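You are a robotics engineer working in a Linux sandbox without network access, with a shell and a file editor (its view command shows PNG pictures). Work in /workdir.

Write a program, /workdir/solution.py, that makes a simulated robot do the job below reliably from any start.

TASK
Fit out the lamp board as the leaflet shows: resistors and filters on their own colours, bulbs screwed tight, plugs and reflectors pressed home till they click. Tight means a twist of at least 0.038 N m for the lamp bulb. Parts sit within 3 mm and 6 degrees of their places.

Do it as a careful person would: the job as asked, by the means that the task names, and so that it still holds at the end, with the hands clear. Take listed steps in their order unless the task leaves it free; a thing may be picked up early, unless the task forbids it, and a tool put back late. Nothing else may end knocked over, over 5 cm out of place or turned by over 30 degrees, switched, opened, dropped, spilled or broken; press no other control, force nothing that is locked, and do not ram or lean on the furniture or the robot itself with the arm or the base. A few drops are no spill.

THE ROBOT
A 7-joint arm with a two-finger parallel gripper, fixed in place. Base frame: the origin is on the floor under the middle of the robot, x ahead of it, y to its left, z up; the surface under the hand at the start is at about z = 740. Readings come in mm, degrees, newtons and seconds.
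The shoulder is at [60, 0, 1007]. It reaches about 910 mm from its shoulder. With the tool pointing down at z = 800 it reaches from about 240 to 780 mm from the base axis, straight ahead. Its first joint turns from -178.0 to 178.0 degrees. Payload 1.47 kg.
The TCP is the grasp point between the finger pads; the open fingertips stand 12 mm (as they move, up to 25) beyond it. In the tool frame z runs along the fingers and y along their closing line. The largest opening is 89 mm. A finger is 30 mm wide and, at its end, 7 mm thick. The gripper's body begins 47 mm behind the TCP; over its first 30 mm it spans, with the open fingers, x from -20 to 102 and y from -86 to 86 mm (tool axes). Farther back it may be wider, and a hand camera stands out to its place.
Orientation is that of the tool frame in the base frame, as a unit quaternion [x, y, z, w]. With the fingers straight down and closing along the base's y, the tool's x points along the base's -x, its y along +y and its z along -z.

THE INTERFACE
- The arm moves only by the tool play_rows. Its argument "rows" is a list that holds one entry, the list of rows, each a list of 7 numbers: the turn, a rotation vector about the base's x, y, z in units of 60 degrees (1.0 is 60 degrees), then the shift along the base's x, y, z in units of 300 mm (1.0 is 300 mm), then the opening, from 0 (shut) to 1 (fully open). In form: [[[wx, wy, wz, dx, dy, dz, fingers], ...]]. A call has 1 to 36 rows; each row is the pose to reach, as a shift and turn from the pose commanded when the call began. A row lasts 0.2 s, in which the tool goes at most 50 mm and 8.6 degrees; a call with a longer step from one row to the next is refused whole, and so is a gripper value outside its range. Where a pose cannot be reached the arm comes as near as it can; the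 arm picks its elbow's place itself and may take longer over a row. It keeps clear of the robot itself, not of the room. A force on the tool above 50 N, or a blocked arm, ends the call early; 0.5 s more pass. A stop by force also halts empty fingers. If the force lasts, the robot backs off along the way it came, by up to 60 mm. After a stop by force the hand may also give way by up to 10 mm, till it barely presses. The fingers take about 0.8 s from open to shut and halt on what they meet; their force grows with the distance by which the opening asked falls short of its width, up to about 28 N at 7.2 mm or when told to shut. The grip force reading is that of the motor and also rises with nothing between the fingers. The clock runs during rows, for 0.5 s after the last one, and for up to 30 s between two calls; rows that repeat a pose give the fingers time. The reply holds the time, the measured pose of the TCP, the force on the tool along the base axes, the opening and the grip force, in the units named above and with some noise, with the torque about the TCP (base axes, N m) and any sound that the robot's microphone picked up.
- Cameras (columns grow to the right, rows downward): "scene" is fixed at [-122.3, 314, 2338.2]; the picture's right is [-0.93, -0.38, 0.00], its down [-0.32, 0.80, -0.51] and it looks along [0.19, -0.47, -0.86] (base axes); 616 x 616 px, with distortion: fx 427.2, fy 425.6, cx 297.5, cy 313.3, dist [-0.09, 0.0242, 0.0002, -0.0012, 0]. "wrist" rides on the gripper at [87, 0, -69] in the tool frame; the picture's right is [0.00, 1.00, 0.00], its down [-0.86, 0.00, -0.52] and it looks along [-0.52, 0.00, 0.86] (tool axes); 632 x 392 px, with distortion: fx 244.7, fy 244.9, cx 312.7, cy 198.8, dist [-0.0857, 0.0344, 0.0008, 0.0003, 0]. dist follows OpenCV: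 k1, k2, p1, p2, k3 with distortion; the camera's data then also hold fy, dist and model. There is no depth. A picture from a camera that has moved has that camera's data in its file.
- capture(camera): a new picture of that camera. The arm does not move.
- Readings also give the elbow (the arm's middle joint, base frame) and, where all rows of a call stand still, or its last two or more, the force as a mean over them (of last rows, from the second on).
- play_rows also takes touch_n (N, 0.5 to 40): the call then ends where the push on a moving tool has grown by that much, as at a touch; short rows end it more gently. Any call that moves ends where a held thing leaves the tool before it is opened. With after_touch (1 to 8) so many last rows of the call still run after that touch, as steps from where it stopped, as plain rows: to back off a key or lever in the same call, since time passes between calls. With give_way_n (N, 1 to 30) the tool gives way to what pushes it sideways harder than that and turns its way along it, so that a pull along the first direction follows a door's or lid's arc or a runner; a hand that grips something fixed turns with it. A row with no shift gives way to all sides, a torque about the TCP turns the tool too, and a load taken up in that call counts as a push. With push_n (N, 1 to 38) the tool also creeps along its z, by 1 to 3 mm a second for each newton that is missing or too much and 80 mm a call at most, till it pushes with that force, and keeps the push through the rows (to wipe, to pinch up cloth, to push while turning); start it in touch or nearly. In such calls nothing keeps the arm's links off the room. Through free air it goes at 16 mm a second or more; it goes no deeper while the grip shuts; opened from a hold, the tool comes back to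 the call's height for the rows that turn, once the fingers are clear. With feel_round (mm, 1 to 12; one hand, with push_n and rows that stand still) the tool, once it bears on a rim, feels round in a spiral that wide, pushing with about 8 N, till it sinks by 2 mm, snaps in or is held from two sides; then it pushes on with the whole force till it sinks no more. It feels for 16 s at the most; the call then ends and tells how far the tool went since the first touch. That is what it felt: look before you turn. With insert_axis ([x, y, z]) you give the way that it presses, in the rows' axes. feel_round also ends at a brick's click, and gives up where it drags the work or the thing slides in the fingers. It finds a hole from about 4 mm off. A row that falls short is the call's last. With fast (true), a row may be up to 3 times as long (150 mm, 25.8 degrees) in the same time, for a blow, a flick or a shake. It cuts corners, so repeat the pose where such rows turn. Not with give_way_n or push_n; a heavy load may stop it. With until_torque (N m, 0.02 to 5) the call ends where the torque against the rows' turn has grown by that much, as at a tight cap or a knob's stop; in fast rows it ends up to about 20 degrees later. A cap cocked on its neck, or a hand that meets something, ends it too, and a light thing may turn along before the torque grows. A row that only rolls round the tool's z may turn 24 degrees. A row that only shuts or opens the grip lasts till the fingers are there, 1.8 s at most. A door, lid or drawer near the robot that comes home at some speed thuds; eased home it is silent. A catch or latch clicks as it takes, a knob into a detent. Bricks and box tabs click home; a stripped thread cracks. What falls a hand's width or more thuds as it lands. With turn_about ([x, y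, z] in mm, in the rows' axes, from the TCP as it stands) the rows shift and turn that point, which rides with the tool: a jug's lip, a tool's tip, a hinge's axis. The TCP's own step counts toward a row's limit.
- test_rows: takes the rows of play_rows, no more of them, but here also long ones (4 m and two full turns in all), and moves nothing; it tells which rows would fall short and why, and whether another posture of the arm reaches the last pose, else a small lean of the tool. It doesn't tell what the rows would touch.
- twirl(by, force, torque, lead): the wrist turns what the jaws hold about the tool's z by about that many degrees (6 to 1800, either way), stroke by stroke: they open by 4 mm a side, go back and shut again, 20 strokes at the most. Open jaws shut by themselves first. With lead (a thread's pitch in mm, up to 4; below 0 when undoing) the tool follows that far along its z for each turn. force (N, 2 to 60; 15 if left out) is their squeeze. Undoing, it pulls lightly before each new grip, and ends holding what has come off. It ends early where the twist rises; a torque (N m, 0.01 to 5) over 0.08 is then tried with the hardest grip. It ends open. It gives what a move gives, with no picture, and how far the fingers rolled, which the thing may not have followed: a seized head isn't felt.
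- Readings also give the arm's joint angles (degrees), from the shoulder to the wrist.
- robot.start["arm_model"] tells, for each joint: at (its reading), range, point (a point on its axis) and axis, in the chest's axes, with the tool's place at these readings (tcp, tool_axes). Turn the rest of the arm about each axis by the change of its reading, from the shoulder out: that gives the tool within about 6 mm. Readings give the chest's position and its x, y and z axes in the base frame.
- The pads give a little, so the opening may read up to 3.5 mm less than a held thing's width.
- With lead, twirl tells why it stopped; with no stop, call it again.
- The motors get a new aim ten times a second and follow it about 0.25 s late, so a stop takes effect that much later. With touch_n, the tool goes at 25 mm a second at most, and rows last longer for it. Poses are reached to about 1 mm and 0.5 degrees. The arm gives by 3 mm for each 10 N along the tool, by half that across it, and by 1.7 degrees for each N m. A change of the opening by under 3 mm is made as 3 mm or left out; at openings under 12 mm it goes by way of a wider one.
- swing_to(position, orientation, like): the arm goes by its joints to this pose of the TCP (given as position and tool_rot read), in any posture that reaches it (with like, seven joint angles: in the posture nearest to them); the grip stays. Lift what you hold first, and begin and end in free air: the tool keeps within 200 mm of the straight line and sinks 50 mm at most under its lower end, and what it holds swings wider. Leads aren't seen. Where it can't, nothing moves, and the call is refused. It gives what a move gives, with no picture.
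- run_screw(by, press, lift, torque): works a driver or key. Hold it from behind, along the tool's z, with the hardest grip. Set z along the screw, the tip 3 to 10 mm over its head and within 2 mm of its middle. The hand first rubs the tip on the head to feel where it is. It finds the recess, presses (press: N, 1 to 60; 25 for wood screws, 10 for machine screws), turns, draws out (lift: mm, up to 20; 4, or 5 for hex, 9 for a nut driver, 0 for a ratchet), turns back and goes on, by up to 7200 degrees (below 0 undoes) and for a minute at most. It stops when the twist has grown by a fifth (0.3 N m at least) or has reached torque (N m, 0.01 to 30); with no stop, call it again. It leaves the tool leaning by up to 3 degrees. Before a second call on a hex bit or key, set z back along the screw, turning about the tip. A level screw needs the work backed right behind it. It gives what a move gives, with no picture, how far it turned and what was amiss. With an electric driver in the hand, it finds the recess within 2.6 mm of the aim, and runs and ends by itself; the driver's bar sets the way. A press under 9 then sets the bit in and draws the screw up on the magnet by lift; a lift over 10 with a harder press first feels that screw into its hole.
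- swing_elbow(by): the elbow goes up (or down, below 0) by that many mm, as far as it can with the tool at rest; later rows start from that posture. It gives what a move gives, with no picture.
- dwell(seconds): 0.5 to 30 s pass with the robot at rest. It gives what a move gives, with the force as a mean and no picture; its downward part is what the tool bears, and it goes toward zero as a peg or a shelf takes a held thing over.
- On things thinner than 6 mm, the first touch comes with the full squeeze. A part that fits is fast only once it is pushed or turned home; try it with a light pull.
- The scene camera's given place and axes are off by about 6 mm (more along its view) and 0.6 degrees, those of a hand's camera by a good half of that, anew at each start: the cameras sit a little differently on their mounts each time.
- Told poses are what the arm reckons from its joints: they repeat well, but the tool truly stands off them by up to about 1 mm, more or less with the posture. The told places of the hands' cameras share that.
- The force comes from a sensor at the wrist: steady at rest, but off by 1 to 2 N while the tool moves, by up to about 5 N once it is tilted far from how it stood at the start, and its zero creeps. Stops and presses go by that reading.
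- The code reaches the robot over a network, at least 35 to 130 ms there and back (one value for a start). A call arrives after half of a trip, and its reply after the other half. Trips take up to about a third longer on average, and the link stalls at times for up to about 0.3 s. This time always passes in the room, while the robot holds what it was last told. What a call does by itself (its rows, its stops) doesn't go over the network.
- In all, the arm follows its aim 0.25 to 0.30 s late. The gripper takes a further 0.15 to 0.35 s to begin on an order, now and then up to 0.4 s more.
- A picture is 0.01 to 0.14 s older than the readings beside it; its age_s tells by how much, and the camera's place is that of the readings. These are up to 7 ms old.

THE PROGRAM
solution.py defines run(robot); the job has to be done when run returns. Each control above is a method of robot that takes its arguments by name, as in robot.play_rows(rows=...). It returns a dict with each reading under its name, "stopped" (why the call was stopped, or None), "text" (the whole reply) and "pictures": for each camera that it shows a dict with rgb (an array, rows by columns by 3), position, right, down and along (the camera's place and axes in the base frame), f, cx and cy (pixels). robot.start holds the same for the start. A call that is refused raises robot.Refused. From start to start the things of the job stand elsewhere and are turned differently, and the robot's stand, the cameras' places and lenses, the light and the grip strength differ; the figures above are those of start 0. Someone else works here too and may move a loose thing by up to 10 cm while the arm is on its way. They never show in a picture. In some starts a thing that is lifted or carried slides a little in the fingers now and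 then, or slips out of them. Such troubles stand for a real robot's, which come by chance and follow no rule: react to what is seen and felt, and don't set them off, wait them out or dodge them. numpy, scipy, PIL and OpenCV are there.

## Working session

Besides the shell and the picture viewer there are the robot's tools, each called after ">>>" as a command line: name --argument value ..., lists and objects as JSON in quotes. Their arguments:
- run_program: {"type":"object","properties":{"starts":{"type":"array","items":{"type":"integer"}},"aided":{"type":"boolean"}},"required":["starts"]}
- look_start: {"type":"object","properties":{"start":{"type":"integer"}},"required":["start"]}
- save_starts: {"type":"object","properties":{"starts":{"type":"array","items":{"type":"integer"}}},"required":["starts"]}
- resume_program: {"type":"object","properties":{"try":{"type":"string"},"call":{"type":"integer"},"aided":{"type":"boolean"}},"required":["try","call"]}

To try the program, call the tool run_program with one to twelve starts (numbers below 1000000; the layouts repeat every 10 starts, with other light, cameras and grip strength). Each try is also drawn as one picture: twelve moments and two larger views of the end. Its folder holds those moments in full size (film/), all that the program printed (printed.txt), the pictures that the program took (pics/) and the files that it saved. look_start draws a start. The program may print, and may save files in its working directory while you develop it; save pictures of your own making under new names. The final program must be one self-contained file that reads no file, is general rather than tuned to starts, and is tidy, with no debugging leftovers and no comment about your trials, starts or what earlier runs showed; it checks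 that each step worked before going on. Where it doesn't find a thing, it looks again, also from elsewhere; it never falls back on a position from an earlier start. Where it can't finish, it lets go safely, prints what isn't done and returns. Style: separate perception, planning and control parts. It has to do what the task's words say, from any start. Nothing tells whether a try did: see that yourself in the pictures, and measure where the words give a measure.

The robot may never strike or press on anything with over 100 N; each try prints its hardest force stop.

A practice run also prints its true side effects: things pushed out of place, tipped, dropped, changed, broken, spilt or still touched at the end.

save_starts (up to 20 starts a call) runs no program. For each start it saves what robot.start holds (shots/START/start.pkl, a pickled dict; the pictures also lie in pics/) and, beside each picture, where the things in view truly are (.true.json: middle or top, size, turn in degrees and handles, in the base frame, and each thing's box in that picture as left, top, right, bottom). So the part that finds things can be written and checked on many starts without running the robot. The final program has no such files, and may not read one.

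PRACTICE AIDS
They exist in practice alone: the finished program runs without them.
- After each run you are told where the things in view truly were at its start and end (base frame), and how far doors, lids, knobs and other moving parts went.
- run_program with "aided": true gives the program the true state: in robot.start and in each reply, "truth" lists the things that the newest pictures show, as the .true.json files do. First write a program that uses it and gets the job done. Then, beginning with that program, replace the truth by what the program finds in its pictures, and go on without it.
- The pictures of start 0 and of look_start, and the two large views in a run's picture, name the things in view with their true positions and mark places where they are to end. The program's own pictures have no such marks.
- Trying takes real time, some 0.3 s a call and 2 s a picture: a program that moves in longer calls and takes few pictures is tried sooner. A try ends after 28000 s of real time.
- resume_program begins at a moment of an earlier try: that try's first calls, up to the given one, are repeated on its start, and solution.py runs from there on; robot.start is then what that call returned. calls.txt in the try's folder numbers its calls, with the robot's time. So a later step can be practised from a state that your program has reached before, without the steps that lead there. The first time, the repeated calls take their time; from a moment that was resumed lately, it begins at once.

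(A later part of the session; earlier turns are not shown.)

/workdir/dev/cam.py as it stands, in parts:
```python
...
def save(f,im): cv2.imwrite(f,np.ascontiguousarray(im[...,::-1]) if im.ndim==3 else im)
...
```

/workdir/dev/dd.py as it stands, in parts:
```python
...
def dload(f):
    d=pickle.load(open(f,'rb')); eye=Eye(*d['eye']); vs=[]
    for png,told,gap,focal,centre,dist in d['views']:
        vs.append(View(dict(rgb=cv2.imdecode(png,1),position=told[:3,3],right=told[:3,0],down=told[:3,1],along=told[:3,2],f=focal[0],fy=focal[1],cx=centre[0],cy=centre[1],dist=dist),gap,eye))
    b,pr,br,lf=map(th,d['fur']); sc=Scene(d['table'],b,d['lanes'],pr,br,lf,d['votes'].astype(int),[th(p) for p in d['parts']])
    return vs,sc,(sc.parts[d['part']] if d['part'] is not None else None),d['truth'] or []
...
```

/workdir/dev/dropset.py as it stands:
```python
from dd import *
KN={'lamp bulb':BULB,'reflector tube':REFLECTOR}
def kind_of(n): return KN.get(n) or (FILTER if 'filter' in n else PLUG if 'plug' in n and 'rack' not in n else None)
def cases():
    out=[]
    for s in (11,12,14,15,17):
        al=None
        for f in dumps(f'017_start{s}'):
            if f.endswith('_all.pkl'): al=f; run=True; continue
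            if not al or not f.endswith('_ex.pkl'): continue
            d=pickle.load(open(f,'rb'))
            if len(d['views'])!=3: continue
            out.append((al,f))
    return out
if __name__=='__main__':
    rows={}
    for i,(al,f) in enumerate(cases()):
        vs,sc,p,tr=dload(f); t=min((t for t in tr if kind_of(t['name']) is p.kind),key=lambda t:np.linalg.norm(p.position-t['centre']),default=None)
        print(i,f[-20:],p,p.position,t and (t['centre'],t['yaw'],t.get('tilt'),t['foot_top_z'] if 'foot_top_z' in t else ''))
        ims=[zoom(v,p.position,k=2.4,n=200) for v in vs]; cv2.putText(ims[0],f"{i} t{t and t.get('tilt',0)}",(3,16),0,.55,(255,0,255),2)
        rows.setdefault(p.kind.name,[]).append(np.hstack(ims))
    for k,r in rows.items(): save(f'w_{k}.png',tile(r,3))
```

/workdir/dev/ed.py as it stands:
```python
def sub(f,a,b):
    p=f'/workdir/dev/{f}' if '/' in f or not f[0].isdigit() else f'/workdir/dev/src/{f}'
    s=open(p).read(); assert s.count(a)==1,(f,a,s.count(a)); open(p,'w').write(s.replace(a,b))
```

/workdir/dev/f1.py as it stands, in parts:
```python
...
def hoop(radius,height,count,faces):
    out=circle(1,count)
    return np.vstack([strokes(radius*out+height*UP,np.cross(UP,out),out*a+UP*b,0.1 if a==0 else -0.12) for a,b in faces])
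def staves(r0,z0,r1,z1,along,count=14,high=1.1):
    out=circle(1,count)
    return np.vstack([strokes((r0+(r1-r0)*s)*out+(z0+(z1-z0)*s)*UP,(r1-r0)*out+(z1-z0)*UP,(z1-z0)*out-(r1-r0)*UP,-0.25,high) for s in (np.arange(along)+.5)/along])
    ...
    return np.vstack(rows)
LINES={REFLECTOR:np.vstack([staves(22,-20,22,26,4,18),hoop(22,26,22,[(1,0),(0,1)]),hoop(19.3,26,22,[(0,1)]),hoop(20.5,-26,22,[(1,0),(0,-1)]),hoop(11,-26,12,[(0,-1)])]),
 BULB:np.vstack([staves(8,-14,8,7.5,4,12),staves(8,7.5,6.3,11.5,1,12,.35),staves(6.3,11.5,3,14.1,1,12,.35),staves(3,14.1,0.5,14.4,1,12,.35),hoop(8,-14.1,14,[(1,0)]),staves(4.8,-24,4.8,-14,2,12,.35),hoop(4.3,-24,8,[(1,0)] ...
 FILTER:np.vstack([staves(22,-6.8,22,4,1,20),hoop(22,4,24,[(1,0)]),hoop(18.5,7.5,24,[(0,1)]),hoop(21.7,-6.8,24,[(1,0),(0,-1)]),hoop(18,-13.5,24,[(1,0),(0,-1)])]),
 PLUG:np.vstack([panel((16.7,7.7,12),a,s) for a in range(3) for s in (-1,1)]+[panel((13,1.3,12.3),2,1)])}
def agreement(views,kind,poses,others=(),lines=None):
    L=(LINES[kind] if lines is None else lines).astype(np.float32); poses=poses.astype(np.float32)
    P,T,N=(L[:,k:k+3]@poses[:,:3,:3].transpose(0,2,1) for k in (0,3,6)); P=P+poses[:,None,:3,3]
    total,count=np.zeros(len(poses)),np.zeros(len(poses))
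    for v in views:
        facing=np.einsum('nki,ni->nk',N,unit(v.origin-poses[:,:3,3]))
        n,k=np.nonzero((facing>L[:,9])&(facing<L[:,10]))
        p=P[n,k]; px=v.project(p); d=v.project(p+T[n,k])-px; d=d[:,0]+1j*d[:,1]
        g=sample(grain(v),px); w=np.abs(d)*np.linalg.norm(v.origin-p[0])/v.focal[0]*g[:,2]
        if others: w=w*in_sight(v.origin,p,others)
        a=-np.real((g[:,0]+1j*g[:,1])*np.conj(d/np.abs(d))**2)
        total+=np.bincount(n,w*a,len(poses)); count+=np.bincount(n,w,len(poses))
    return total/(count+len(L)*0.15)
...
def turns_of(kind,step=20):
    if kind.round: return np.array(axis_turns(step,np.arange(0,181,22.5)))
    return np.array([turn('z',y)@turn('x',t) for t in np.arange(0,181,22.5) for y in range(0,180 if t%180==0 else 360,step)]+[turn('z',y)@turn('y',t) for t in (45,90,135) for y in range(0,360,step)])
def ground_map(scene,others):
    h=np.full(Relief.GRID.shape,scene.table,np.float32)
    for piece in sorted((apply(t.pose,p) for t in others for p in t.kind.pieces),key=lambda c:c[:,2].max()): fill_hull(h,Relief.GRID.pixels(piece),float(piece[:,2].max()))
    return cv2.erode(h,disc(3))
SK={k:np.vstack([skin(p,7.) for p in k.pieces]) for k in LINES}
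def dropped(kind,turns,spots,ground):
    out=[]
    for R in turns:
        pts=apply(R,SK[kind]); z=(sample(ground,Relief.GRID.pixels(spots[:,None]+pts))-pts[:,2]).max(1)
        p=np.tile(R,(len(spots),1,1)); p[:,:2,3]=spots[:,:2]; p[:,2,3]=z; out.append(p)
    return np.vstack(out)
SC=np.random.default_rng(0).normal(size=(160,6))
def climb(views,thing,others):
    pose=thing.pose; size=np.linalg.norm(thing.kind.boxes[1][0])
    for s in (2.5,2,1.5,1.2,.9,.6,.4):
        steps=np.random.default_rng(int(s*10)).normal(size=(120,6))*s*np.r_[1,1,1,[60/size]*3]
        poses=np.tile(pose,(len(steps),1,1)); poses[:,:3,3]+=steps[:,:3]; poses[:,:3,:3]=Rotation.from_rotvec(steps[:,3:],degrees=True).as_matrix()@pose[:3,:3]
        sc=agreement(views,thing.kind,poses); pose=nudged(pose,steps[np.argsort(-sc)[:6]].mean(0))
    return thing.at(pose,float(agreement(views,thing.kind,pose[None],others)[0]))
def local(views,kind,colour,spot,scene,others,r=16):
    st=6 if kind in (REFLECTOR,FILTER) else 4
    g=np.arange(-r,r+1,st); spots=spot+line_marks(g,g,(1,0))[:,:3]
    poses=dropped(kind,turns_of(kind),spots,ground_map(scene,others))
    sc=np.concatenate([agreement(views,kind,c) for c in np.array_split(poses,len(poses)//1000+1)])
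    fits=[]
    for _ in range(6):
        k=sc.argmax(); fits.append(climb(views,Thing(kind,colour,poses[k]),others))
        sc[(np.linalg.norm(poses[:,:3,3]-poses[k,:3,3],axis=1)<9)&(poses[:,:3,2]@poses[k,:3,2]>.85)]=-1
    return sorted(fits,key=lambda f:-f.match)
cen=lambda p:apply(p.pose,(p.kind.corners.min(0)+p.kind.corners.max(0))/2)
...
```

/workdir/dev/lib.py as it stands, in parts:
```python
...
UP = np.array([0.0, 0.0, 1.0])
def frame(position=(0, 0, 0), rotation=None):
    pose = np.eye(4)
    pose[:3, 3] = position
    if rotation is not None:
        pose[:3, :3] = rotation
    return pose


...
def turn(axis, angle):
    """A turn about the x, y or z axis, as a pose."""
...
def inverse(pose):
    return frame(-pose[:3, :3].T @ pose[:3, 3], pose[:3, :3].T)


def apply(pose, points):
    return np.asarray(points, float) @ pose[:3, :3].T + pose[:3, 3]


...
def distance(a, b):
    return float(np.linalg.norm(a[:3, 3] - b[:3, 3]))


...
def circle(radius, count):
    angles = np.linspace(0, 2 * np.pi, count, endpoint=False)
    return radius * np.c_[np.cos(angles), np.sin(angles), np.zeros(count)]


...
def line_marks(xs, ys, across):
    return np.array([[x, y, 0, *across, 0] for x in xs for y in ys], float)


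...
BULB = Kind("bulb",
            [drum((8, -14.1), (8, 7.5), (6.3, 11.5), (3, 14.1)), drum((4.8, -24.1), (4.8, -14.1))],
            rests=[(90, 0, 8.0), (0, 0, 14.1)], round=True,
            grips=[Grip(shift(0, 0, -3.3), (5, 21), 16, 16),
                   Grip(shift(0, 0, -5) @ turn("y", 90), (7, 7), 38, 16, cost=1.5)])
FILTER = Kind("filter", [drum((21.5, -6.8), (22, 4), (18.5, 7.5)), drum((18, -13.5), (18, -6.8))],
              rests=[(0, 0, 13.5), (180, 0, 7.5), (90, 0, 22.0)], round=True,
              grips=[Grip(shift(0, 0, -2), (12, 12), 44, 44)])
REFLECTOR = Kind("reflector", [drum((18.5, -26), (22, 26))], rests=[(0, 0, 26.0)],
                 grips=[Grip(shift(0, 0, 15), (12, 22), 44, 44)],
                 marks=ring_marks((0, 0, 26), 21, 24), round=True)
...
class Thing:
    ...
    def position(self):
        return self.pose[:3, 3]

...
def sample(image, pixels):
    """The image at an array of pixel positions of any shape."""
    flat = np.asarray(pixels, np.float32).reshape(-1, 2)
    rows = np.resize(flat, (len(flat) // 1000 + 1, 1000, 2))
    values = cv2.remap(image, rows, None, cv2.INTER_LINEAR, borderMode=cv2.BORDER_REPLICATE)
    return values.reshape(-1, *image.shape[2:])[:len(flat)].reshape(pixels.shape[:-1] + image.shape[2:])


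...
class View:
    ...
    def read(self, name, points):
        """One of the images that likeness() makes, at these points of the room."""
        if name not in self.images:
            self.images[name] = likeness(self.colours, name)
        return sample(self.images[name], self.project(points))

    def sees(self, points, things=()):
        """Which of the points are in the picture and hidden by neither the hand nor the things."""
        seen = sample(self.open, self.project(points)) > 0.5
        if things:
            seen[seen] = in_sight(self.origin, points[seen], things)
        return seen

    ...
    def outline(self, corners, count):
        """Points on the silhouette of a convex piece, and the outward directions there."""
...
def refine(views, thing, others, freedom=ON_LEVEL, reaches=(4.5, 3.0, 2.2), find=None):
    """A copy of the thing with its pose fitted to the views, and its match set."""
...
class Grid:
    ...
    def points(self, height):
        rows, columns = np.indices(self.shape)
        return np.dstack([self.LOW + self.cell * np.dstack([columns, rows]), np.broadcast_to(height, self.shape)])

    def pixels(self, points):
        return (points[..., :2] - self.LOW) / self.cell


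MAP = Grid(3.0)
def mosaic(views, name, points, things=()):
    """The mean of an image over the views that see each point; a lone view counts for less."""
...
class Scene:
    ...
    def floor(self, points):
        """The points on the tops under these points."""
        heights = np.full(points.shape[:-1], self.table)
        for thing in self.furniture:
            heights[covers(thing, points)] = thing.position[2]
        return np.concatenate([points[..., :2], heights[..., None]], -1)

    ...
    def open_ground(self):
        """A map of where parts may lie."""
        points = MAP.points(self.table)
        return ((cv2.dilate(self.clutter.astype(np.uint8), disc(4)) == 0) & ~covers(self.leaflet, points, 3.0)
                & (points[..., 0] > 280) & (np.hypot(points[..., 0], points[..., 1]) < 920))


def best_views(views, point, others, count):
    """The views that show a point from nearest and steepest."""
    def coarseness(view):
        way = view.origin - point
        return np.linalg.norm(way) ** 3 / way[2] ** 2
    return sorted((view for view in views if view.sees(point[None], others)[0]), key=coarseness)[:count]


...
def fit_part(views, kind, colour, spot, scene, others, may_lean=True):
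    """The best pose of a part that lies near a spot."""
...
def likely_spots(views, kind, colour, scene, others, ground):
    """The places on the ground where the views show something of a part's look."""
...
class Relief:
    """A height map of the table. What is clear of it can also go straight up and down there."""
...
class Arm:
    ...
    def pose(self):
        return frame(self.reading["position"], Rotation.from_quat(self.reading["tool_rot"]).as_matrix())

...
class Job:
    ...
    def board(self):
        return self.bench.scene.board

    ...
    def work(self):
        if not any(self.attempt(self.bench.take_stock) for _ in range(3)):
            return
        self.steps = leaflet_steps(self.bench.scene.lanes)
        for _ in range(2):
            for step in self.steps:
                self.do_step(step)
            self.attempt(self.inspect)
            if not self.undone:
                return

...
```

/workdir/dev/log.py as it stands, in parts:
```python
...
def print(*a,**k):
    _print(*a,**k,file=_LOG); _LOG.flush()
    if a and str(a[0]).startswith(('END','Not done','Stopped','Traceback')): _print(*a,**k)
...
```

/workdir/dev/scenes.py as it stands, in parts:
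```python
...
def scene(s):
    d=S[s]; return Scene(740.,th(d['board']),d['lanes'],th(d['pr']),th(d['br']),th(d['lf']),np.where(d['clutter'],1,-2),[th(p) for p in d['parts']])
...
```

View /workdir/dev/b.png

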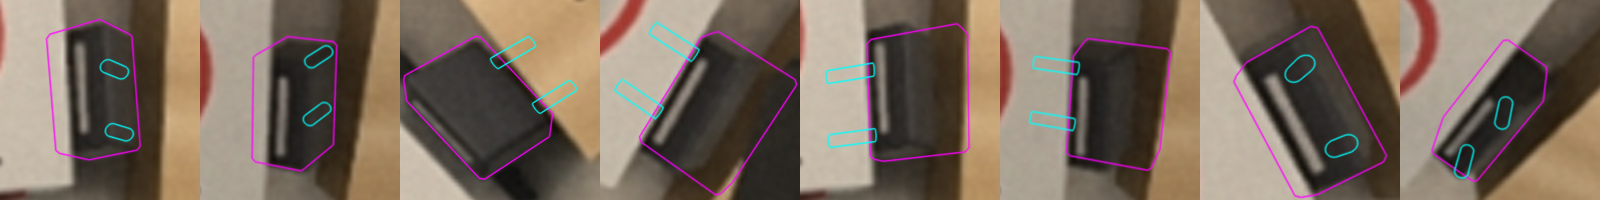

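```bash
cd /workdir/dev; export OMP_NUM_THREADS=1 OPENBLAS_NUM_THREADS=1; cat > f3.py <<'E'
from f1 import *
cs=cases(); ims=[]
def prof(ids,flip,R,Z,side=True):
    M=np.zeros((len(Z),len(R)))
    for i in ids:
        vs,sc,p,tr=dload(cs[i][1]); t=min((t for t in tr if kind_of(t['name']) is p.kind),key=lambda t:np.linalg.norm(p.position-t['centre']))
        b=local(vs,p.kind,p.colour,p.position,sc,sc.furniture,8)[0]
        if flip is not None: b.pose=frame(np.r_[b.position[:2],t['centre'][2]+(3 if flip==0 else -3)*(p.kind is FILTER)])@turn('x',flip)
        for a,z in enumerate(Z):
            for c,r in enumerate(R):
                L=hoop(r,z,24,[(1,0)]); L[:,9]=0.05
                M[a,c]+=agreement(vs,p.kind,b.pose[None],lines=L)[0]/len(ids)
    im=cv2.applyColorMap(np.clip(M[::-1]*330,0,255).astype(np.uint8),cv2.COLORMAP_JET)[...,::-1]
    im=cv2.resize(im,(360,480),interpolation=cv2.INTER_NEAREST); ims.append(im)
    pk=(M>=cv2.dilate(M,np.ones((5,5))))&(M>.3)
    print(ids,[(R[c],Z[a],round(M[a,c],2)) for a,c in zip(*np.nonzero(pk))])
R=np.arange(14,26,.5); Z=np.arange(-16,10,.5)
prof([0,11,15,21,35,36],0,R,Z); prof([8,14,23,28,43],180,R,Z); prof([18,31],None,R,Z)
prof([6,7,13,26,29,32,10],None,np.arange(8,26,.75),np.arange(-30,30,1.))
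save('b.png',np.hstack(ims))
E
python f3.py | sed 's/np.float64//g'
```

```text
Traceback (most recent call last):
  File "/workdir/dev/f3.py", line 18, in <module>
    prof([0,11,15,21,35,36],0,R,Z); prof([8,14,23,28,43],180,R,Z); prof([18,31],None,R,Z)
    ~~~~^^^^^^^^^^^^^^^^^^^^^^^^^^
  File "/workdir/dev/f3.py", line 12, in prof
    M[a,c]+=agreement(vs,p.kind,b.pose[None],lines=L)[0]/len(ids)
            ~~~~~~~~~^^^^^^^^^^^^^^^^^^^^^^^^^^^^^^^^
  File "/workdir/dev/f1.py", line 33, in agreement
    g=sample(grain(v),px); w=np.abs(d)*np.linalg.norm(v.origin-p[0])/v.focal[0]*g[:,2]
                                                               ~^^^
IndexError: index 0 is out of bounds for axis 0 with size 0
```

View /workdir/dev/b.png

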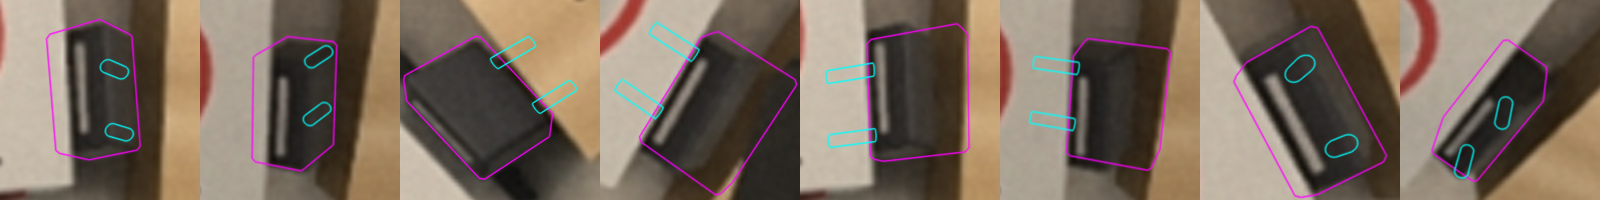

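```bash
cd /workdir/dev; export OMP_NUM_THREADS=1 OPENBLAS_NUM_THREADS=1; sed -i 's/np.linalg.norm(v.origin-p\[0\])/np.linalg.norm(v.origin-poses[:,:3,3],axis=1)[n]/' f1.py; sed -i 's/L\[:,9\]=0.05/L[:,9]=-0.1/' f3.py; python f3.py | sed 's/np.float64//g'
```

```text
[0, 11, 15, 21, 35, 36] [((23.5), (-11.5), (0.55)), ((22.5), (-4.0), (0.62)), ((22.0), (4.5), (0.68)), ((21.0), (9.5), (0.56))]
[8, 14, 23, 28, 43] [((20.5), (-15.5), (0.54)), ((16.0), (-13.0), (0.5)), ((21.0), (-12.0), (0.55)), ((17.0), (-9.0), (0.52)), ((22.0), (-5.5), (0.62)), ((17.5), (-5.0), (0.52)), ((18.0), (3.0), (0.44)), ((22.5), (3.0), (0.55)), ((19.5), (9.5), (0.42)), ((23.5), (9.5), (0.46))]
[18, 31] [((14.5), (-13.5), (0.37)), ((22.0), (-13.5), (0.35)), ((22.0), (-7.0), (0.51)), ((21.5), (6.5), (0.35)), ((16.5), (7.5), (0.4))]
[6, 7, 13, 26, 29, 32, 10] [((20.75), (-26.0), (0.39)), ((21.5), (26.0), (0.35))]
```

View /workdir/dev/b.png

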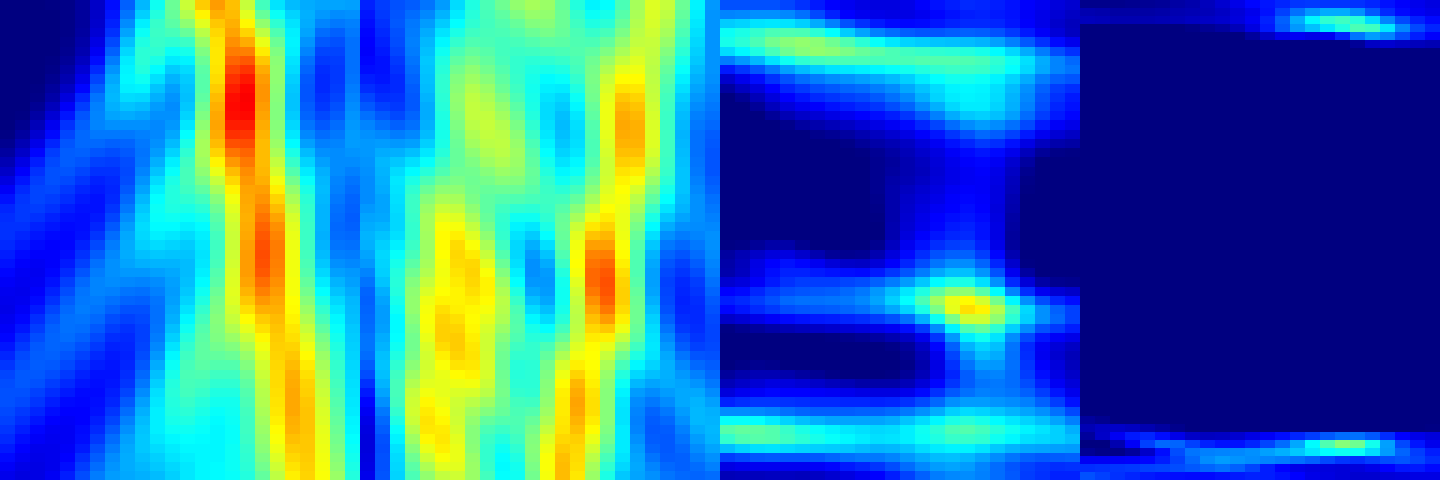

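```bash
cd /workdir/dev; export OMP_NUM_THREADS=1 OPENBLAS_NUM_THREADS=1; python - <<'E'
from ed import sub
sub('f1.py',"hoop(20.5,-26,22,[(1,0),(0,-1)])","hoop(21.5,-26,22,[(1,0),(0,-1)])")
sub('f1.py',"staves(22,-20,22,26,4,18),hoop(22,26","staves(22,-26,22,26,4,18),hoop(21.5,26")
sub('f1.py',"hoop(22,4,24,[(1,0)]),hoop(18.5,7.5,24,[(0,1)]),hoop(21.7,-6.8,24,[(1,0),(0,-1)]),hoop(18,-13.5,24,[(1,0),(0,-1)])","hoop(22,5,24,[(1,0),(0,1)]),hoop(22,-6.5,24,[(1,0),(0,-1)]),hoop(16.7,-13.5,24,[(0,-1)])")
sub('f1.py',"def climb(views,thing,others):","def climb(views,thing,others,ground):")
sub('f1.py',"sc=agreement(views,thing.kind,poses); pose","sc=agreement(views,thing.kind,poses); pts=SK[thing.kind]@poses[:,:3,:3].transpose(0,2,1)+poses[:,None,:3,3]; sunk=(sample(ground,Relief.GRID.pixels(pts))-pts[...,2]).max(1); sc-=0.02*np.clip(np.maximum(sunk,-sunk-4),0,10); pose")
sub('f1.py',"poses=dropped(kind,turns_of(kind),spots,ground_map(scene,others))","G=ground_map(scene,others); poses=dropped(kind,turns_of(kind),spots,G)")
sub('f1.py',"poses[k]),others))","poses[k]),others,G))")
E
cat > f4.py <<'E'
from f1 import *
def sweep(views,kind,colour,scene,others,top=12):
    st=9 if kind in (REFLECTOR,FILTER) else 5; G=ground_map(scene,others); T=turns_of(kind,24)
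    og=scene.open_ground(); P,S=[],[]
    g=np.arange(-22.5+st/2,22.5,st); off=line_marks(g,g,(1,0))[:,:3]
    flat=T[np.abs(T[:,2,2])<.1]
    for c in MAP.points(0)[::15,::15][og[::15,::15]]:
        rough=np.ptp(sample(G,Relief.GRID.pixels(c+off*2.2)))>3
        c=scene.floor(c)
        if not rough and c[2]==scene.table and kind is not REFLECTOR: continue
        vs=best_views(views,c+30*UP,[],3)
        if len(vs)<2: continue
        poses=dropped(kind,T if rough else flat,c+off,G); s=np.concatenate([agreement(vs,kind,x) for x in np.array_split(poses,len(poses)//700+1)])
        P.append(poses[s.argmax()]); S.append(s.max())
    fits=[]
    for k in np.argsort(-np.array(S))[:top]:
        vs=best_views(views,P[k][:3,3]+10*UP,others,3)
        if len(vs)>1: f=climb(vs,Thing(kind,colour,P[k]),others,G); f.rank=len(fits); f.vs=vs; fits.append(f)
    return sorted(fits,key=lambda f:-f.match)
if __name__=='__main__':
    kind=KINDS[sys.argv[1]]; res=[]
    for al in dict.fromkeys(a for a,_ in cases()):
        vs,sc,_,tr=dload(al); tr=[t for t in tr if kind_of(t['name'])]
        known=[p for p in sc.parts if any(kind_of(t['name']) is p.kind and np.linalg.norm(cen(p)-t['centre'])<5 and abs(t.get('tilt',0)-p.tilt)<20 for t in tr)]
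        lost=[t for t in tr if kind_of(t['name']) is kind and not any(p.kind is kind and np.linalg.norm(cen(p)-t['centre'])<5 for p in known)]
        t0=time.time(); fits=sweep(vs,kind,'white',sc,sc.furniture+known,20)
        print(al[-21:],[(t['centre'],t.get('tilt')) for t in lost],f'{time.time()-t0:.0f}s')
        out=[]
        for f in fits[:10]:
            t=min(tr,key=lambda t:np.linalg.norm(cen(f)-t['centre'])); d=np.linalg.norm(cen(f)-t['centre'])
            out.append(f"{f.match:.2f}#{f.rank}"+(f"*{d:.0f}" if t in lost and d<15 else f"({t['name'][:4]}{d:.0f})" if d<30 else f"@{f.position[0]:.0f},{f.position[1]:.0f}"))
        print('    ',' '.join(out),flush=True)
E
(timeout 560 python f4.py reflector > o1.txt &  timeout 560 python f4.py bulb > o2.txt; wait); cat o1.txt o2.txt
```

```text
start11/d0089_all.pkl [([622.0, 163.0, 785.0], 0), ([644.0, 95.0, 780.0], 101)] 10s
     0.31#0@705,32 0.24#4@625,-81 0.24#10@617,361 0.24#5@618,-101 0.23#2(refl18) 0.22#3@520,-245 0.22#1(red 25) 0.20#7@608,-163 0.20#12(blue22) 0.19#6@511,136
start11/d0196_all.pkl [([659.0, 91.0, 777.0], 115), ([758.0, -135.0, 762.0], 90)] 11s
     0.41#0*4 0.38#1*1 0.36#4*1 0.27#2@625,-81 0.26#3@707,-38 0.23#5@609,68 0.22#8@611,-96 0.21#7(gree25) 0.21#9@521,-245 0.21#11@609,-163
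start12/d0087_all.pkl [([650.0, 197.0, 780.0], 63)] 9s
     0.39#0*3 0.26#1@500,117 0.22#10@457,91 0.22#5@620,-55 0.21#9@798,142 0.21#7@508,-154 0.20#8@465,5 0.19#2@645,178 0.19#4@510,-54 0.18#13@592,-263
start12/d0196_all.pkl [([669.0, 31.0, 794.0], 91)] 8s
     0.38#6*2 0.26#0@501,118 0.25#1@626,-35 0.23#9@457,90 0.22#4@620,-56 0.21#17@634,86 0.21#3(gree17) 0.20#2@510,-54 0.19#10@608,25 0.19#5@466,6
start14/d0085_all.pkl [([675.0, 190.0, 785.0], 0)] 7s
     0.35#0*1 0.32#1@734,-94 0.29#3@548,339 0.23#14@574,-44 0.22#2@592,331 0.21#10@621,-363 0.21#9@700,-136 0.21#6@572,-163 0.20#5@593,-164 0.20#11@617,-102
start14/d0192_all.pkl [([723.0, 38.0, 798.0], 0)] 7s
     0.33#1@600,-27 0.30#0@734,-93 0.27#3@585,343 0.23#2@568,347 0.22#6@575,-44 0.22#14@637,31 0.22#4@544,-164 0.22#5(refl23) 0.21#12@701,-136 0.20#7@617,-102
start15/d0095_all.pkl [([627.0, -22.0, 798.0], 0), ([633.0, -85.0, 794.0], 90)] 7s
     0.37#0*1 0.25#3@562,-133 0.23#2@561,-66 0.21#5@592,-86 0.21#13@727,-219 0.21#7@558,-98 0.20#11(refl16) 0.19#10(refl20) 0.19#1@546,-351 0.19#9@511,117
start15/d0210_all.pkl [([608.0, -253.0, 785.0], 90), ([640.0, -79.0, 794.0], 90)] 9s
     0.41#0*1 0.36#1*2 0.25#4@562,-131 0.24#3@561,-67 0.23#10@666,-253 0.22#5*11 0.21#13@726,-220 0.20#8@562,-98 0.20#2@546,-351 0.19#6@475,93
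start17/d0093_all.pkl [([657.0, 33.0, 776.0], 42), ([738.0, 35.0, 771.0], 85)] 10s
     0.39#1*4 0.38#0*8 0.26#9@626,-165 0.24#4@522,117 0.22#3(gree27) 0.22#14@606,198 0.22#5@622,206 0.21#7@638,64 0.20#6(gree25) 0.20#2(refl27)
start17/d0201_all.pkl [([691.0, 96.0, 785.0], 0)] 10s
     0.40#0*2 0.24#2@522,117 0.23#9@580,-131 0.22#3@557,107 0.20#14@717,-279 0.19#6@521,205 0.19#12@483,-342 0.18#11@582,17 0.18#7@529,-82 0.17#10@655,-199
start11/d0089_all.pkl [([644.0, -19.0, 780.0], 90)] 17s
     0.41#0@671,21 0.35#1@686,-19 0.35#12@499,-349 0.35#5@491,-121 0.35#2@684,-32 0.33#6@490,-42 0.33#8@489,-33 0.32#4@716,-296 0.32#3@491,-106 0.32#7@498,136
start11/d0196_all.pkl [([648.0, -11.0, 780.0], 90)] 15s
     0.33#0@684,-32 0.32#3@490,-42 0.32#6@489,-34 0.31#1(red 30) 0.31#4@498,136 0.31#8@627,-57 0.31#2@491,-99 0.30#7(lamp20) 0.30#13@491,-131 0.30#9@499,-348
start12/d0087_all.pkl [([502.0, 531.0, 748.0], 90)] 13s
     0.34#1@500,-169 0.32#2@480,-5 0.32#5@500,-260 0.31#0@500,-140 0.30#13@499,-121 0.30#7(refl17) 0.29#8(refl18) 0.29#12@660,41 0.29#9@474,65 0.28#3@500,225
start12/d0196_all.pkl [([397.0, -1.0, 748.0], 90)] 12s
     0.31#5@500,-132 0.31#3@500,-257 0.31#0@482,-16 0.30#15@682,-37 0.30#4@474,62 0.30#11@500,-206 0.29#8@630,201 0.28#6@475,57 0.27#13@623,177 0.27#12@651,-40
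start14/d0085_all.pkl [([379.0, 83.0, 748.0], 90)] 14s
     0.32#4@500,-213 0.32#1@499,-302 0.32#2@500,-191 0.31#0@499,-294 0.31#10@529,-41 0.31#7@712,-67 0.29#6@530,-21 0.29#3@630,-78 0.27#15@539,283 0.26#9@685,105
start14/d0192_all.pkl [([379.0, 83.0, 748.0], 90), ([626.0, -5.0, 780.0], 90)] 16s
     0.32#3@529,-41 0.30#2@711,-67 0.30#4@539,283 0.30#1@631,-78 0.29#5@530,-24 0.28#15@588,-76 0.28#8@500,-240 0.27#10@729,106 0.27#17@695,-97 0.27#7@618,380
start15/d0095_all.pkl [([567.0, 44.0, 748.0], 90)] 16s
     0.40#7*2 0.35#8@499,122 0.35#3@544,-63 0.34#0@541,-148 0.33#2@541,-122 0.33#4@544,-35 0.32#1@540,-168 0.29#10@488,-377 0.28#14(link25) 0.27#6@530,-194
start15/d0210_all.pkl [([567.0, 38.0, 748.0], 90), ([500.0, -78.0, 748.0], 90)] 15s
     0.35#0@541,-150 0.33#5@543,-59 0.33#3@541,-120 0.32#6@486,-370 0.32#2@540,-168 0.32#1*2 0.32#10*4 0.32#7@545,-34 0.28#8@499,146 0.26#14@500,160
start17/d0093_all.pkl [([696.0, -92.0, 780.0], 90)] 17s
     0.38#0@500,130 0.31#2@617,-168 0.31#1(refl23) 0.30#14@681,-196 0.29#3@526,-275 0.29#15@553,1 0.29#18@584,2 0.29#9@537,190 0.28#11@538,191 0.28#6@686,279
start17/d0201_all.pkl [([451.0, -175.0, 748.0], 90), ([696.0, -92.0, 780.0], 90)] 16s
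     0.34#5@642,77 0.32#1@617,-168 0.31#3@679,-196 0.29#4@525,-275 0.29#14@669,70 0.29#10@537,190 0.29#13@537,190 0.29#2@500,232 0.28#12@667,113 0.28#16*6
```

```bash
cd /workdir/dev; export OMP_NUM_THREADS=1 OPENBLAS_NUM_THREADS=1; python - <<'E'
from ed import sub
sub('f1.py',"""        a=-np.real((g[:,0]+1j*g[:,1])*np.conj(d/np.abs(d))**2)
        total+=np.bincount(n,w*a,len(poses)); count+=np.bincount(n,w,len(poses))""",
"""        e=-(d/np.abs(d))**2; S=lambda x:np.bincount(n,w*x,len(poses)); W=S(1)
        e=e-LAM*((S(e.real)+1j*S(e.imag))/(W+1e-6))[n]
        total+=S(g[:,0]*e.real+g[:,1]*e.imag); count+=W""")
sub('f1.py',"def agreement(","""import os; LAM=float(os.environ.get('LAM',.7))
def evenness(views,thing,others):
    out=[]
    for view in views:
        points,normals=view.outline(apply(thing.pose,thing.kind.body),24)
        inner=np.vstack([thing.position+share*(points-thing.position) for share in (0.25,0.5,0.72)]); inner=inner[view.sees(inner,others)]
        if len(inner)<8: continue
        c=view.read('colours',inner); shade=np.median(c,0)
        out.extend(np.exp(-(np.linalg.norm(c-shade,axis=1)/(0.05+0.25*shade.max()))**2)*(np.ptp(c,axis=1)<0.03+0.2*c.max(1)))
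    return np.mean(out) if out else 0
def agreement(""")
sub('f4.py',"f.rank=len(fits);","f.ev=evenness(vs,f,others); f.match*=f.ev if kind is BULB else 1; f.rank=len(fits);")
sub('f4.py',"P.append(poses[s.argmax()]); S.append(s.max())","""for _ in range(2):
            k=s.argmax(); P.append(poses[k]); S.append(s[k]); s[np.linalg.norm(poses[:,:3,3]-poses[k,:3,3],axis=1)<12]=-1""")
sub('f4.py',"sc.furniture+known,20)","sc.furniture+known,40)")
sub('f4.py',"fits[:10]","fits[:7]")
E
(timeout 560 python f4.py reflector > o1.txt &  timeout 560 python f4.py bulb > o2.txt; wait); cat o1.txt o2.txt
```

```text
start11/d0089_all.pkl [([622.0, 163.0, 785.0], 0), ([644.0, 95.0, 780.0], 101)] 11s
     0.35#2*1 0.25#20@624,28 0.23#5@643,-118 0.23#3@624,-82 0.23#14@617,361 0.23#7@618,-101 0.23#28@579,-353
start11/d0196_all.pkl [([659.0, 91.0, 777.0], 115), ([758.0, -135.0, 762.0], 90)] 11s
     0.40#0*3 0.35#4*1 0.35#1*1 0.28#22(link23) 0.26#29@617,29 0.24#16(link28) 0.24#12@618,-101
start12/d0087_all.pkl [([650.0, 197.0, 780.0], 63)] 11s
     0.36#1*3 0.28#5*7 0.27#0@500,118 0.24#26@570,-126 0.24#22@588,-125 0.23#16@624,56 0.22#31@626,106
start12/d0196_all.pkl [([669.0, 31.0, 794.0], 91)] 12s
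     0.36#15*1 0.27#0@501,118 0.24#24@587,-126 0.24#27@571,-126 0.24#1@626,-35 0.24#12@611,-36 0.21#3@620,-56
start14/d0085_all.pkl [([675.0, 190.0, 785.0], 0)] 10s
     0.33#0*1 0.30#7@645,-64 0.28#11@583,343 0.28#8@548,339 0.25#5@735,-93 0.25#12*6 0.24#17@565,346
start14/d0192_all.pkl [([723.0, 38.0, 798.0], 0)] 10s
     0.32#3@599,-27 0.30#7@644,-63 0.27#5@585,343 0.26#11@601,345 0.25#29@592,-172 0.25#0@734,-93 0.24#21@572,86
start15/d0095_all.pkl [([627.0, -22.0, 798.0], 0), ([633.0, -85.0, 794.0], 90)] 11s
     0.37#1*1 0.35#0*1 0.31#5@560,-137 0.26#26@558,-141 0.22#25@542,74 0.22#33@579,74 0.21#15@497,-41
start15/d0210_all.pkl [([608.0, -253.0, 785.0], 90), ([640.0, -79.0, 794.0], 90)] 10s
     0.40#0*1 0.35#7*1 0.35#1*2 0.32#5@560,-137 0.28#18*5 0.24#17*11 0.23#3@561,-67
start17/d0093_all.pkl [([657.0, 33.0, 776.0], 42), ([738.0, 35.0, 771.0], 85)] 10s
     0.40#1*4 0.35#0*8 0.30#2*4 0.26#7@626,-165 0.22#26@521,117 0.22#3(gree27) 0.21#13@581,-133
start17/d0201_all.pkl [([691.0, 96.0, 785.0], 0)] 11s
     0.38#0*1 0.29#2*11 0.25#9@626,-165 0.24#3@579,-131 0.23#1@558,105 0.22#10@603,256 0.22#11@586,256
start11/d0089_all.pkl [([644.0, -19.0, 780.0], 90)] 17s
     0.23#0(link22) 0.16#6(link21) 0.16#14@597,-133 0.16#31@505,-156 0.16#27(lamp22) 0.16#16(refl24) 0.15#11@694,-11
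start11/d0196_all.pkl [([648.0, -11.0, 780.0], 90)] 18s
     0.22#18(link13) 0.22#1(link13) 0.17#24@595,22 0.16#23@597,-132 0.15#33@501,27 0.15#3@596,-61 0.15#27@695,-41
start12/d0087_all.pkl [([502.0, 531.0, 748.0], 90)] 18s
     0.25#15@798,148 0.19#32@699,235 0.19#26@501,-66 0.19#1(refl20) 0.18#22(refl13) 0.16#21@670,-61 0.15#3(refl24)
start12/d0196_all.pkl [([397.0, -1.0, 748.0], 90)] 17s
     0.26#21@799,147 0.19#6(link5) 0.18#7@640,175 0.17#24@577,121 0.16#29@584,50 0.16#20@671,-61 0.16#31@491,125
start14/d0085_all.pkl [([379.0, 83.0, 748.0], 90)] 15s
     0.17#13@686,24 0.17#20@704,22 0.12#11@500,-325 0.12#18@670,-85 0.11#28@740,-101 0.10#15@665,-86 0.10#16@712,-74
start14/d0192_all.pkl [([379.0, 83.0, 748.0], 90), ([626.0, -5.0, 780.0], 90)] 16s
     0.16#17(lamp24) 0.16#30(link4) 0.16#5@604,32 0.14#27@690,-55 0.14#16@671,91 0.14#32(link26) 0.13#14@697,67
start15/d0095_all.pkl [([567.0, 44.0, 748.0], 90)] 15s
     0.22#8*1 0.19#30(refl17) 0.18#10@715,-89 0.16#25@716,-73 0.14#0@664,-71 0.14#36@555,-78 0.13#34@720,-166
start15/d0210_all.pkl [([567.0, 38.0, 748.0], 90), ([500.0, -78.0, 748.0], 90)] 14s
     0.20#5@715,-87 0.20#0*6 0.19#1*5 0.16#23@715,-79 0.16#10@617,-117 0.16#18(refl17) 0.15#14(refl16)
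start17/d0093_all.pkl [([696.0, -92.0, 780.0], 90)] 15s
     0.21#13@740,-77 0.21#19@740,-77 0.20#2(refl28) 0.19#6@479,-347 0.18#32@700,229 0.16#0*7 0.14#28@729,-107
start17/d0201_all.pkl [([451.0, -175.0, 748.0], 90), ([696.0, -92.0, 780.0], 90)] 14s
     0.21#17@739,-73 0.20#18@739,-76 0.17#0*6 0.13#13(blue28) 0.12#25@617,-168 0.12#8@627,19 0.11#7@699,-161
```

```bash
cd /workdir/dev; export OMP_NUM_THREADS=1 OPENBLAS_NUM_THREADS=1; cat > f5.py <<'E'
from f1 import *
ims=[]; ims2=[]
for al in ['017_start11/d0089_all','017_start11/d0196_all','017_start14/d0192_all','017_start17/d0093_all','017_start17/d0201_all']:
    vs,sc,_,tr=dload(f'/workdir/runs/{al}.pkl'); tr=[t for t in tr if kind_of(t['name'])]
    b=refine(vs,sc.board,[],reaches=(4.5,4.5,3,2.2)); print(distance(b.pose,sc.board.pose),b.match); sc.board.pose=b.pose
    g=np.arange(-120,120,1.5); P=apply(sc.board.pose,np.stack(np.broadcast_arrays(g[None],g[:,None],5.),-1))
    m=mosaic(vs,'dark line',P,sc.furniture); im=cv2.cvtColor(np.clip(m*500,0,255).astype(np.uint8),cv2.COLOR_GRAY2RGB)
    v=best_views(vs,sc.board.position,[],1)[0]; c=np.clip(v.read('colours',P)*200,0,255).astype(np.uint8)
    for t in tr:
        if 'bulb' in t['name']: q=(apply(inverse(sc.board.pose),t['centre'])[:2]+120)/1.5; cv2.circle(im,tuple(q.astype(int)),17,(255,0,255))
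    ims.append(cv2.resize(np.vstack([c,im]),None,fx=2,fy=2))
save('a.png',np.hstack(ims))
E
python f5.py
```

```text
0.18314243386164306 0.9157504614118727
0.17765764859208735 0.9050590431153526
0.21817506406699144 0.7702244251295303
0.2160547616608708 0.8818531254797125
0.08615189841394875 0.7834021183348828
```

View /workdir/dev/a.png

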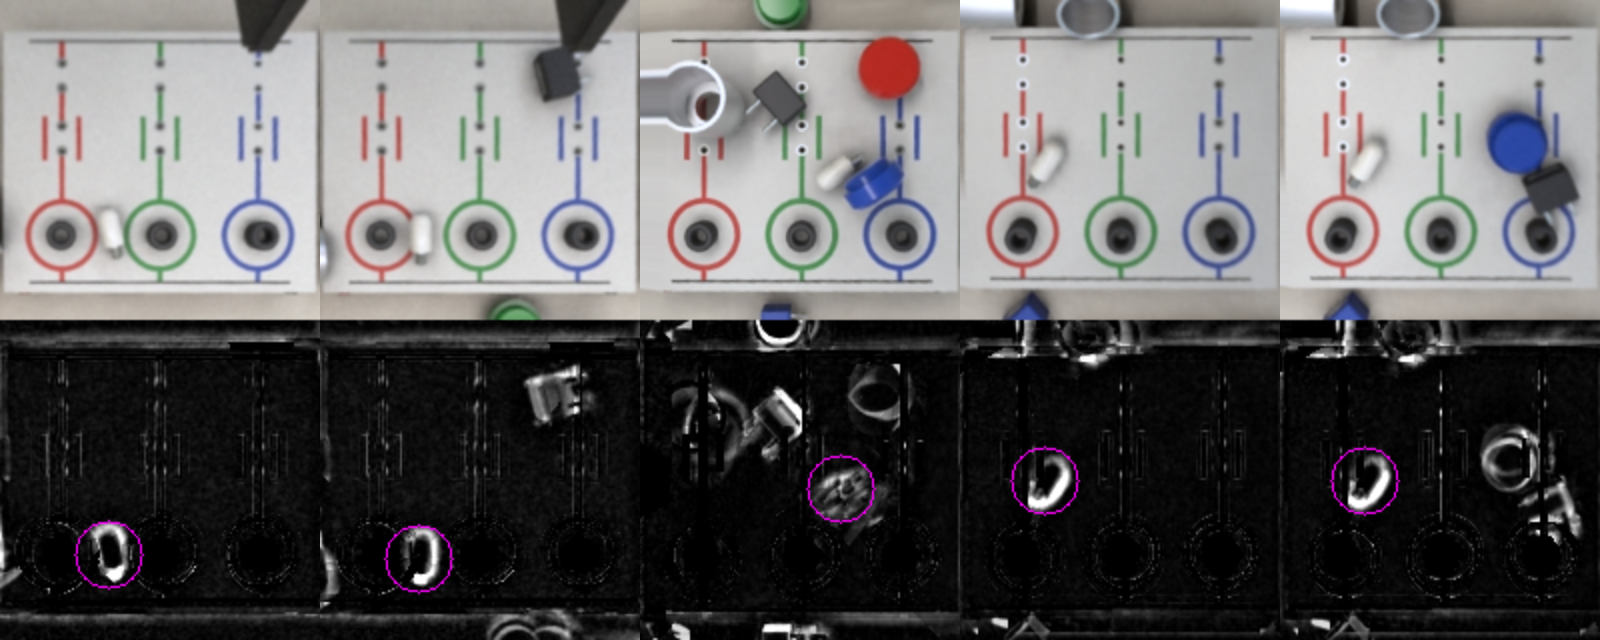

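```bash
cd /workdir/dev; export OMP_NUM_THREADS=1 OPENBLAS_NUM_THREADS=1; cat > f6.py <<'E'
from f1 import *
for i,(al,f) in enumerate(cases()):
    vs,sc,p,tr=dload(f)
    if p.kind is REFLECTOR: continue
    t=min((t for t in tr if kind_of(t['name']) is p.kind),key=lambda t:np.linalg.norm(p.position-t['centre']))
    if p.kind is FILTER and t['tilt']==0 and i>2: continue
    b=fit_part(vs[:2],p.kind,p.colour,p.position+(3,-3,0),sc,sc.furniture)
    sv,sc2,_,tr=dload(al); sp=likely_spots(sv,p.kind,p.colour,sc2,sc2.furniture,sc2.open_ground())
    d=np.linalg.norm((sp-t['centre'])[:,:2],axis=1) if len(sp) else np.array([999])
    m=fit_part(sv,p.kind,p.colour,sp[d.argmin()],sc2,sc2.furniture,False).match if d.min()<15 else -1
    print(i,p,t['centre'],f"close: m{b.match:.2f} err{np.linalg.norm(cen(b)-t['centre']):.1f} tilt {b.tilt:.0f}/{t.get('tilt')}   far: spot#{d.argmin()} d{d.min():.0f} m{m:.2f}")
E
python f6.py
```

```text
0 blue filter [614.0, 242.0, 769.0] close: m0.89 err1.2 tilt 0/0   far: spot#0 d1 m0.82
1 red filter [578.0, 150.0, 769.0] close: m0.90 err1.3 tilt 0/0   far: spot#0 d1 m0.86
3 white bulb [644.0, -19.0, 780.0] close: m0.59 err3.1 tilt 90/90   far: spot#2 d5 m0.50
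5 black plug [525.0, -121.0, 780.0] close: m0.64 err0.9 tilt 90/90   far: spot#1 d7 m0.55
8 green filter [721.0, -88.0, 751.0] close: m0.57 err3.0 tilt 0/180   far: spot#0 d2 m0.76
9 white bulb [502.0, 531.0, 748.0] close: m0.66 err0.5 tilt 90/90   far: spot#5 d5 m0.67
12 black plug [512.0, -163.0, 771.0] close: m0.64 err1.7 tilt 90/90   far: spot#0 d5 m0.60
14 blue filter [603.0, 158.0, 783.0] close: m0.79 err1.6 tilt 0/180   far: spot#0 d6 m0.88
16 white bulb [397.0, -1.0, 748.0] close: m0.85 err1.1 tilt 90/90   far: spot#0 d6 m0.73
18 blue filter [605.0, -12.0, 794.0] close: m0.53 err6.9 tilt 90/90   far: spot#0 d1 m0.62
19 white bulb [379.0, 83.0, 748.0] close: m0.88 err1.4 tilt 90/90   far: spot#1 d8 m0.73
22 white bulb [626.0, -5.0, 780.0] close: m0.63 err1.2 tilt 90/90   far: spot#6 d14 m0.36
23 green filter [678.0, 129.0, 751.0] close: m0.66 err1.7 tilt 0/180   far: spot#0 d3 m0.39
24 black plug [677.0, 41.0, 780.0] close: m0.72 err0.6 tilt 90/90   far: spot#1 d12 m0.71
27 white bulb [567.0, 44.0, 748.0] close: m0.55 err4.2 tilt 90/90   far: spot#0 d7 m0.53
28 red filter [481.0, 55.0, 751.0] close: m0.83 err1.2 tilt 180/180   far: spot#0 d2 m0.87
30 white bulb [567.0, 38.0, 748.0] close: m0.44 err7.1 tilt 90/90   far: spot#3 d0 m0.36
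31 green filter [598.0, 35.0, 773.0] close: m0.48 err22.6 tilt 0/52   far: spot#0 d4 m0.33
33 white bulb [500.0, -78.0, 748.0] close: m0.72 err0.8 tilt 90/90   far: spot#0 d2 m0.60
34 black plug [692.0, -119.0, 780.0] close: m0.65 err0.6 tilt 90/90   far: spot#1 d2 m0.58
38 white bulb [696.0, -92.0, 780.0] close: m0.69 err2.4 tilt 90/90   far: spot#1 d1 m0.58
41 black plug [558.0, -123.0, 780.0] close: m0.72 err1.7 tilt 90/90   far: spot#2 d11 m0.60
42 white bulb [451.0, -175.0, 748.0] close: m0.80 err1.2 tilt 90/90   far: spot#0 d3 m0.67
43 blue filter [583.0, -81.0, 783.0] close: m0.86 err1.6 tilt 180/180   far: spot#0 d2 m0.82
```

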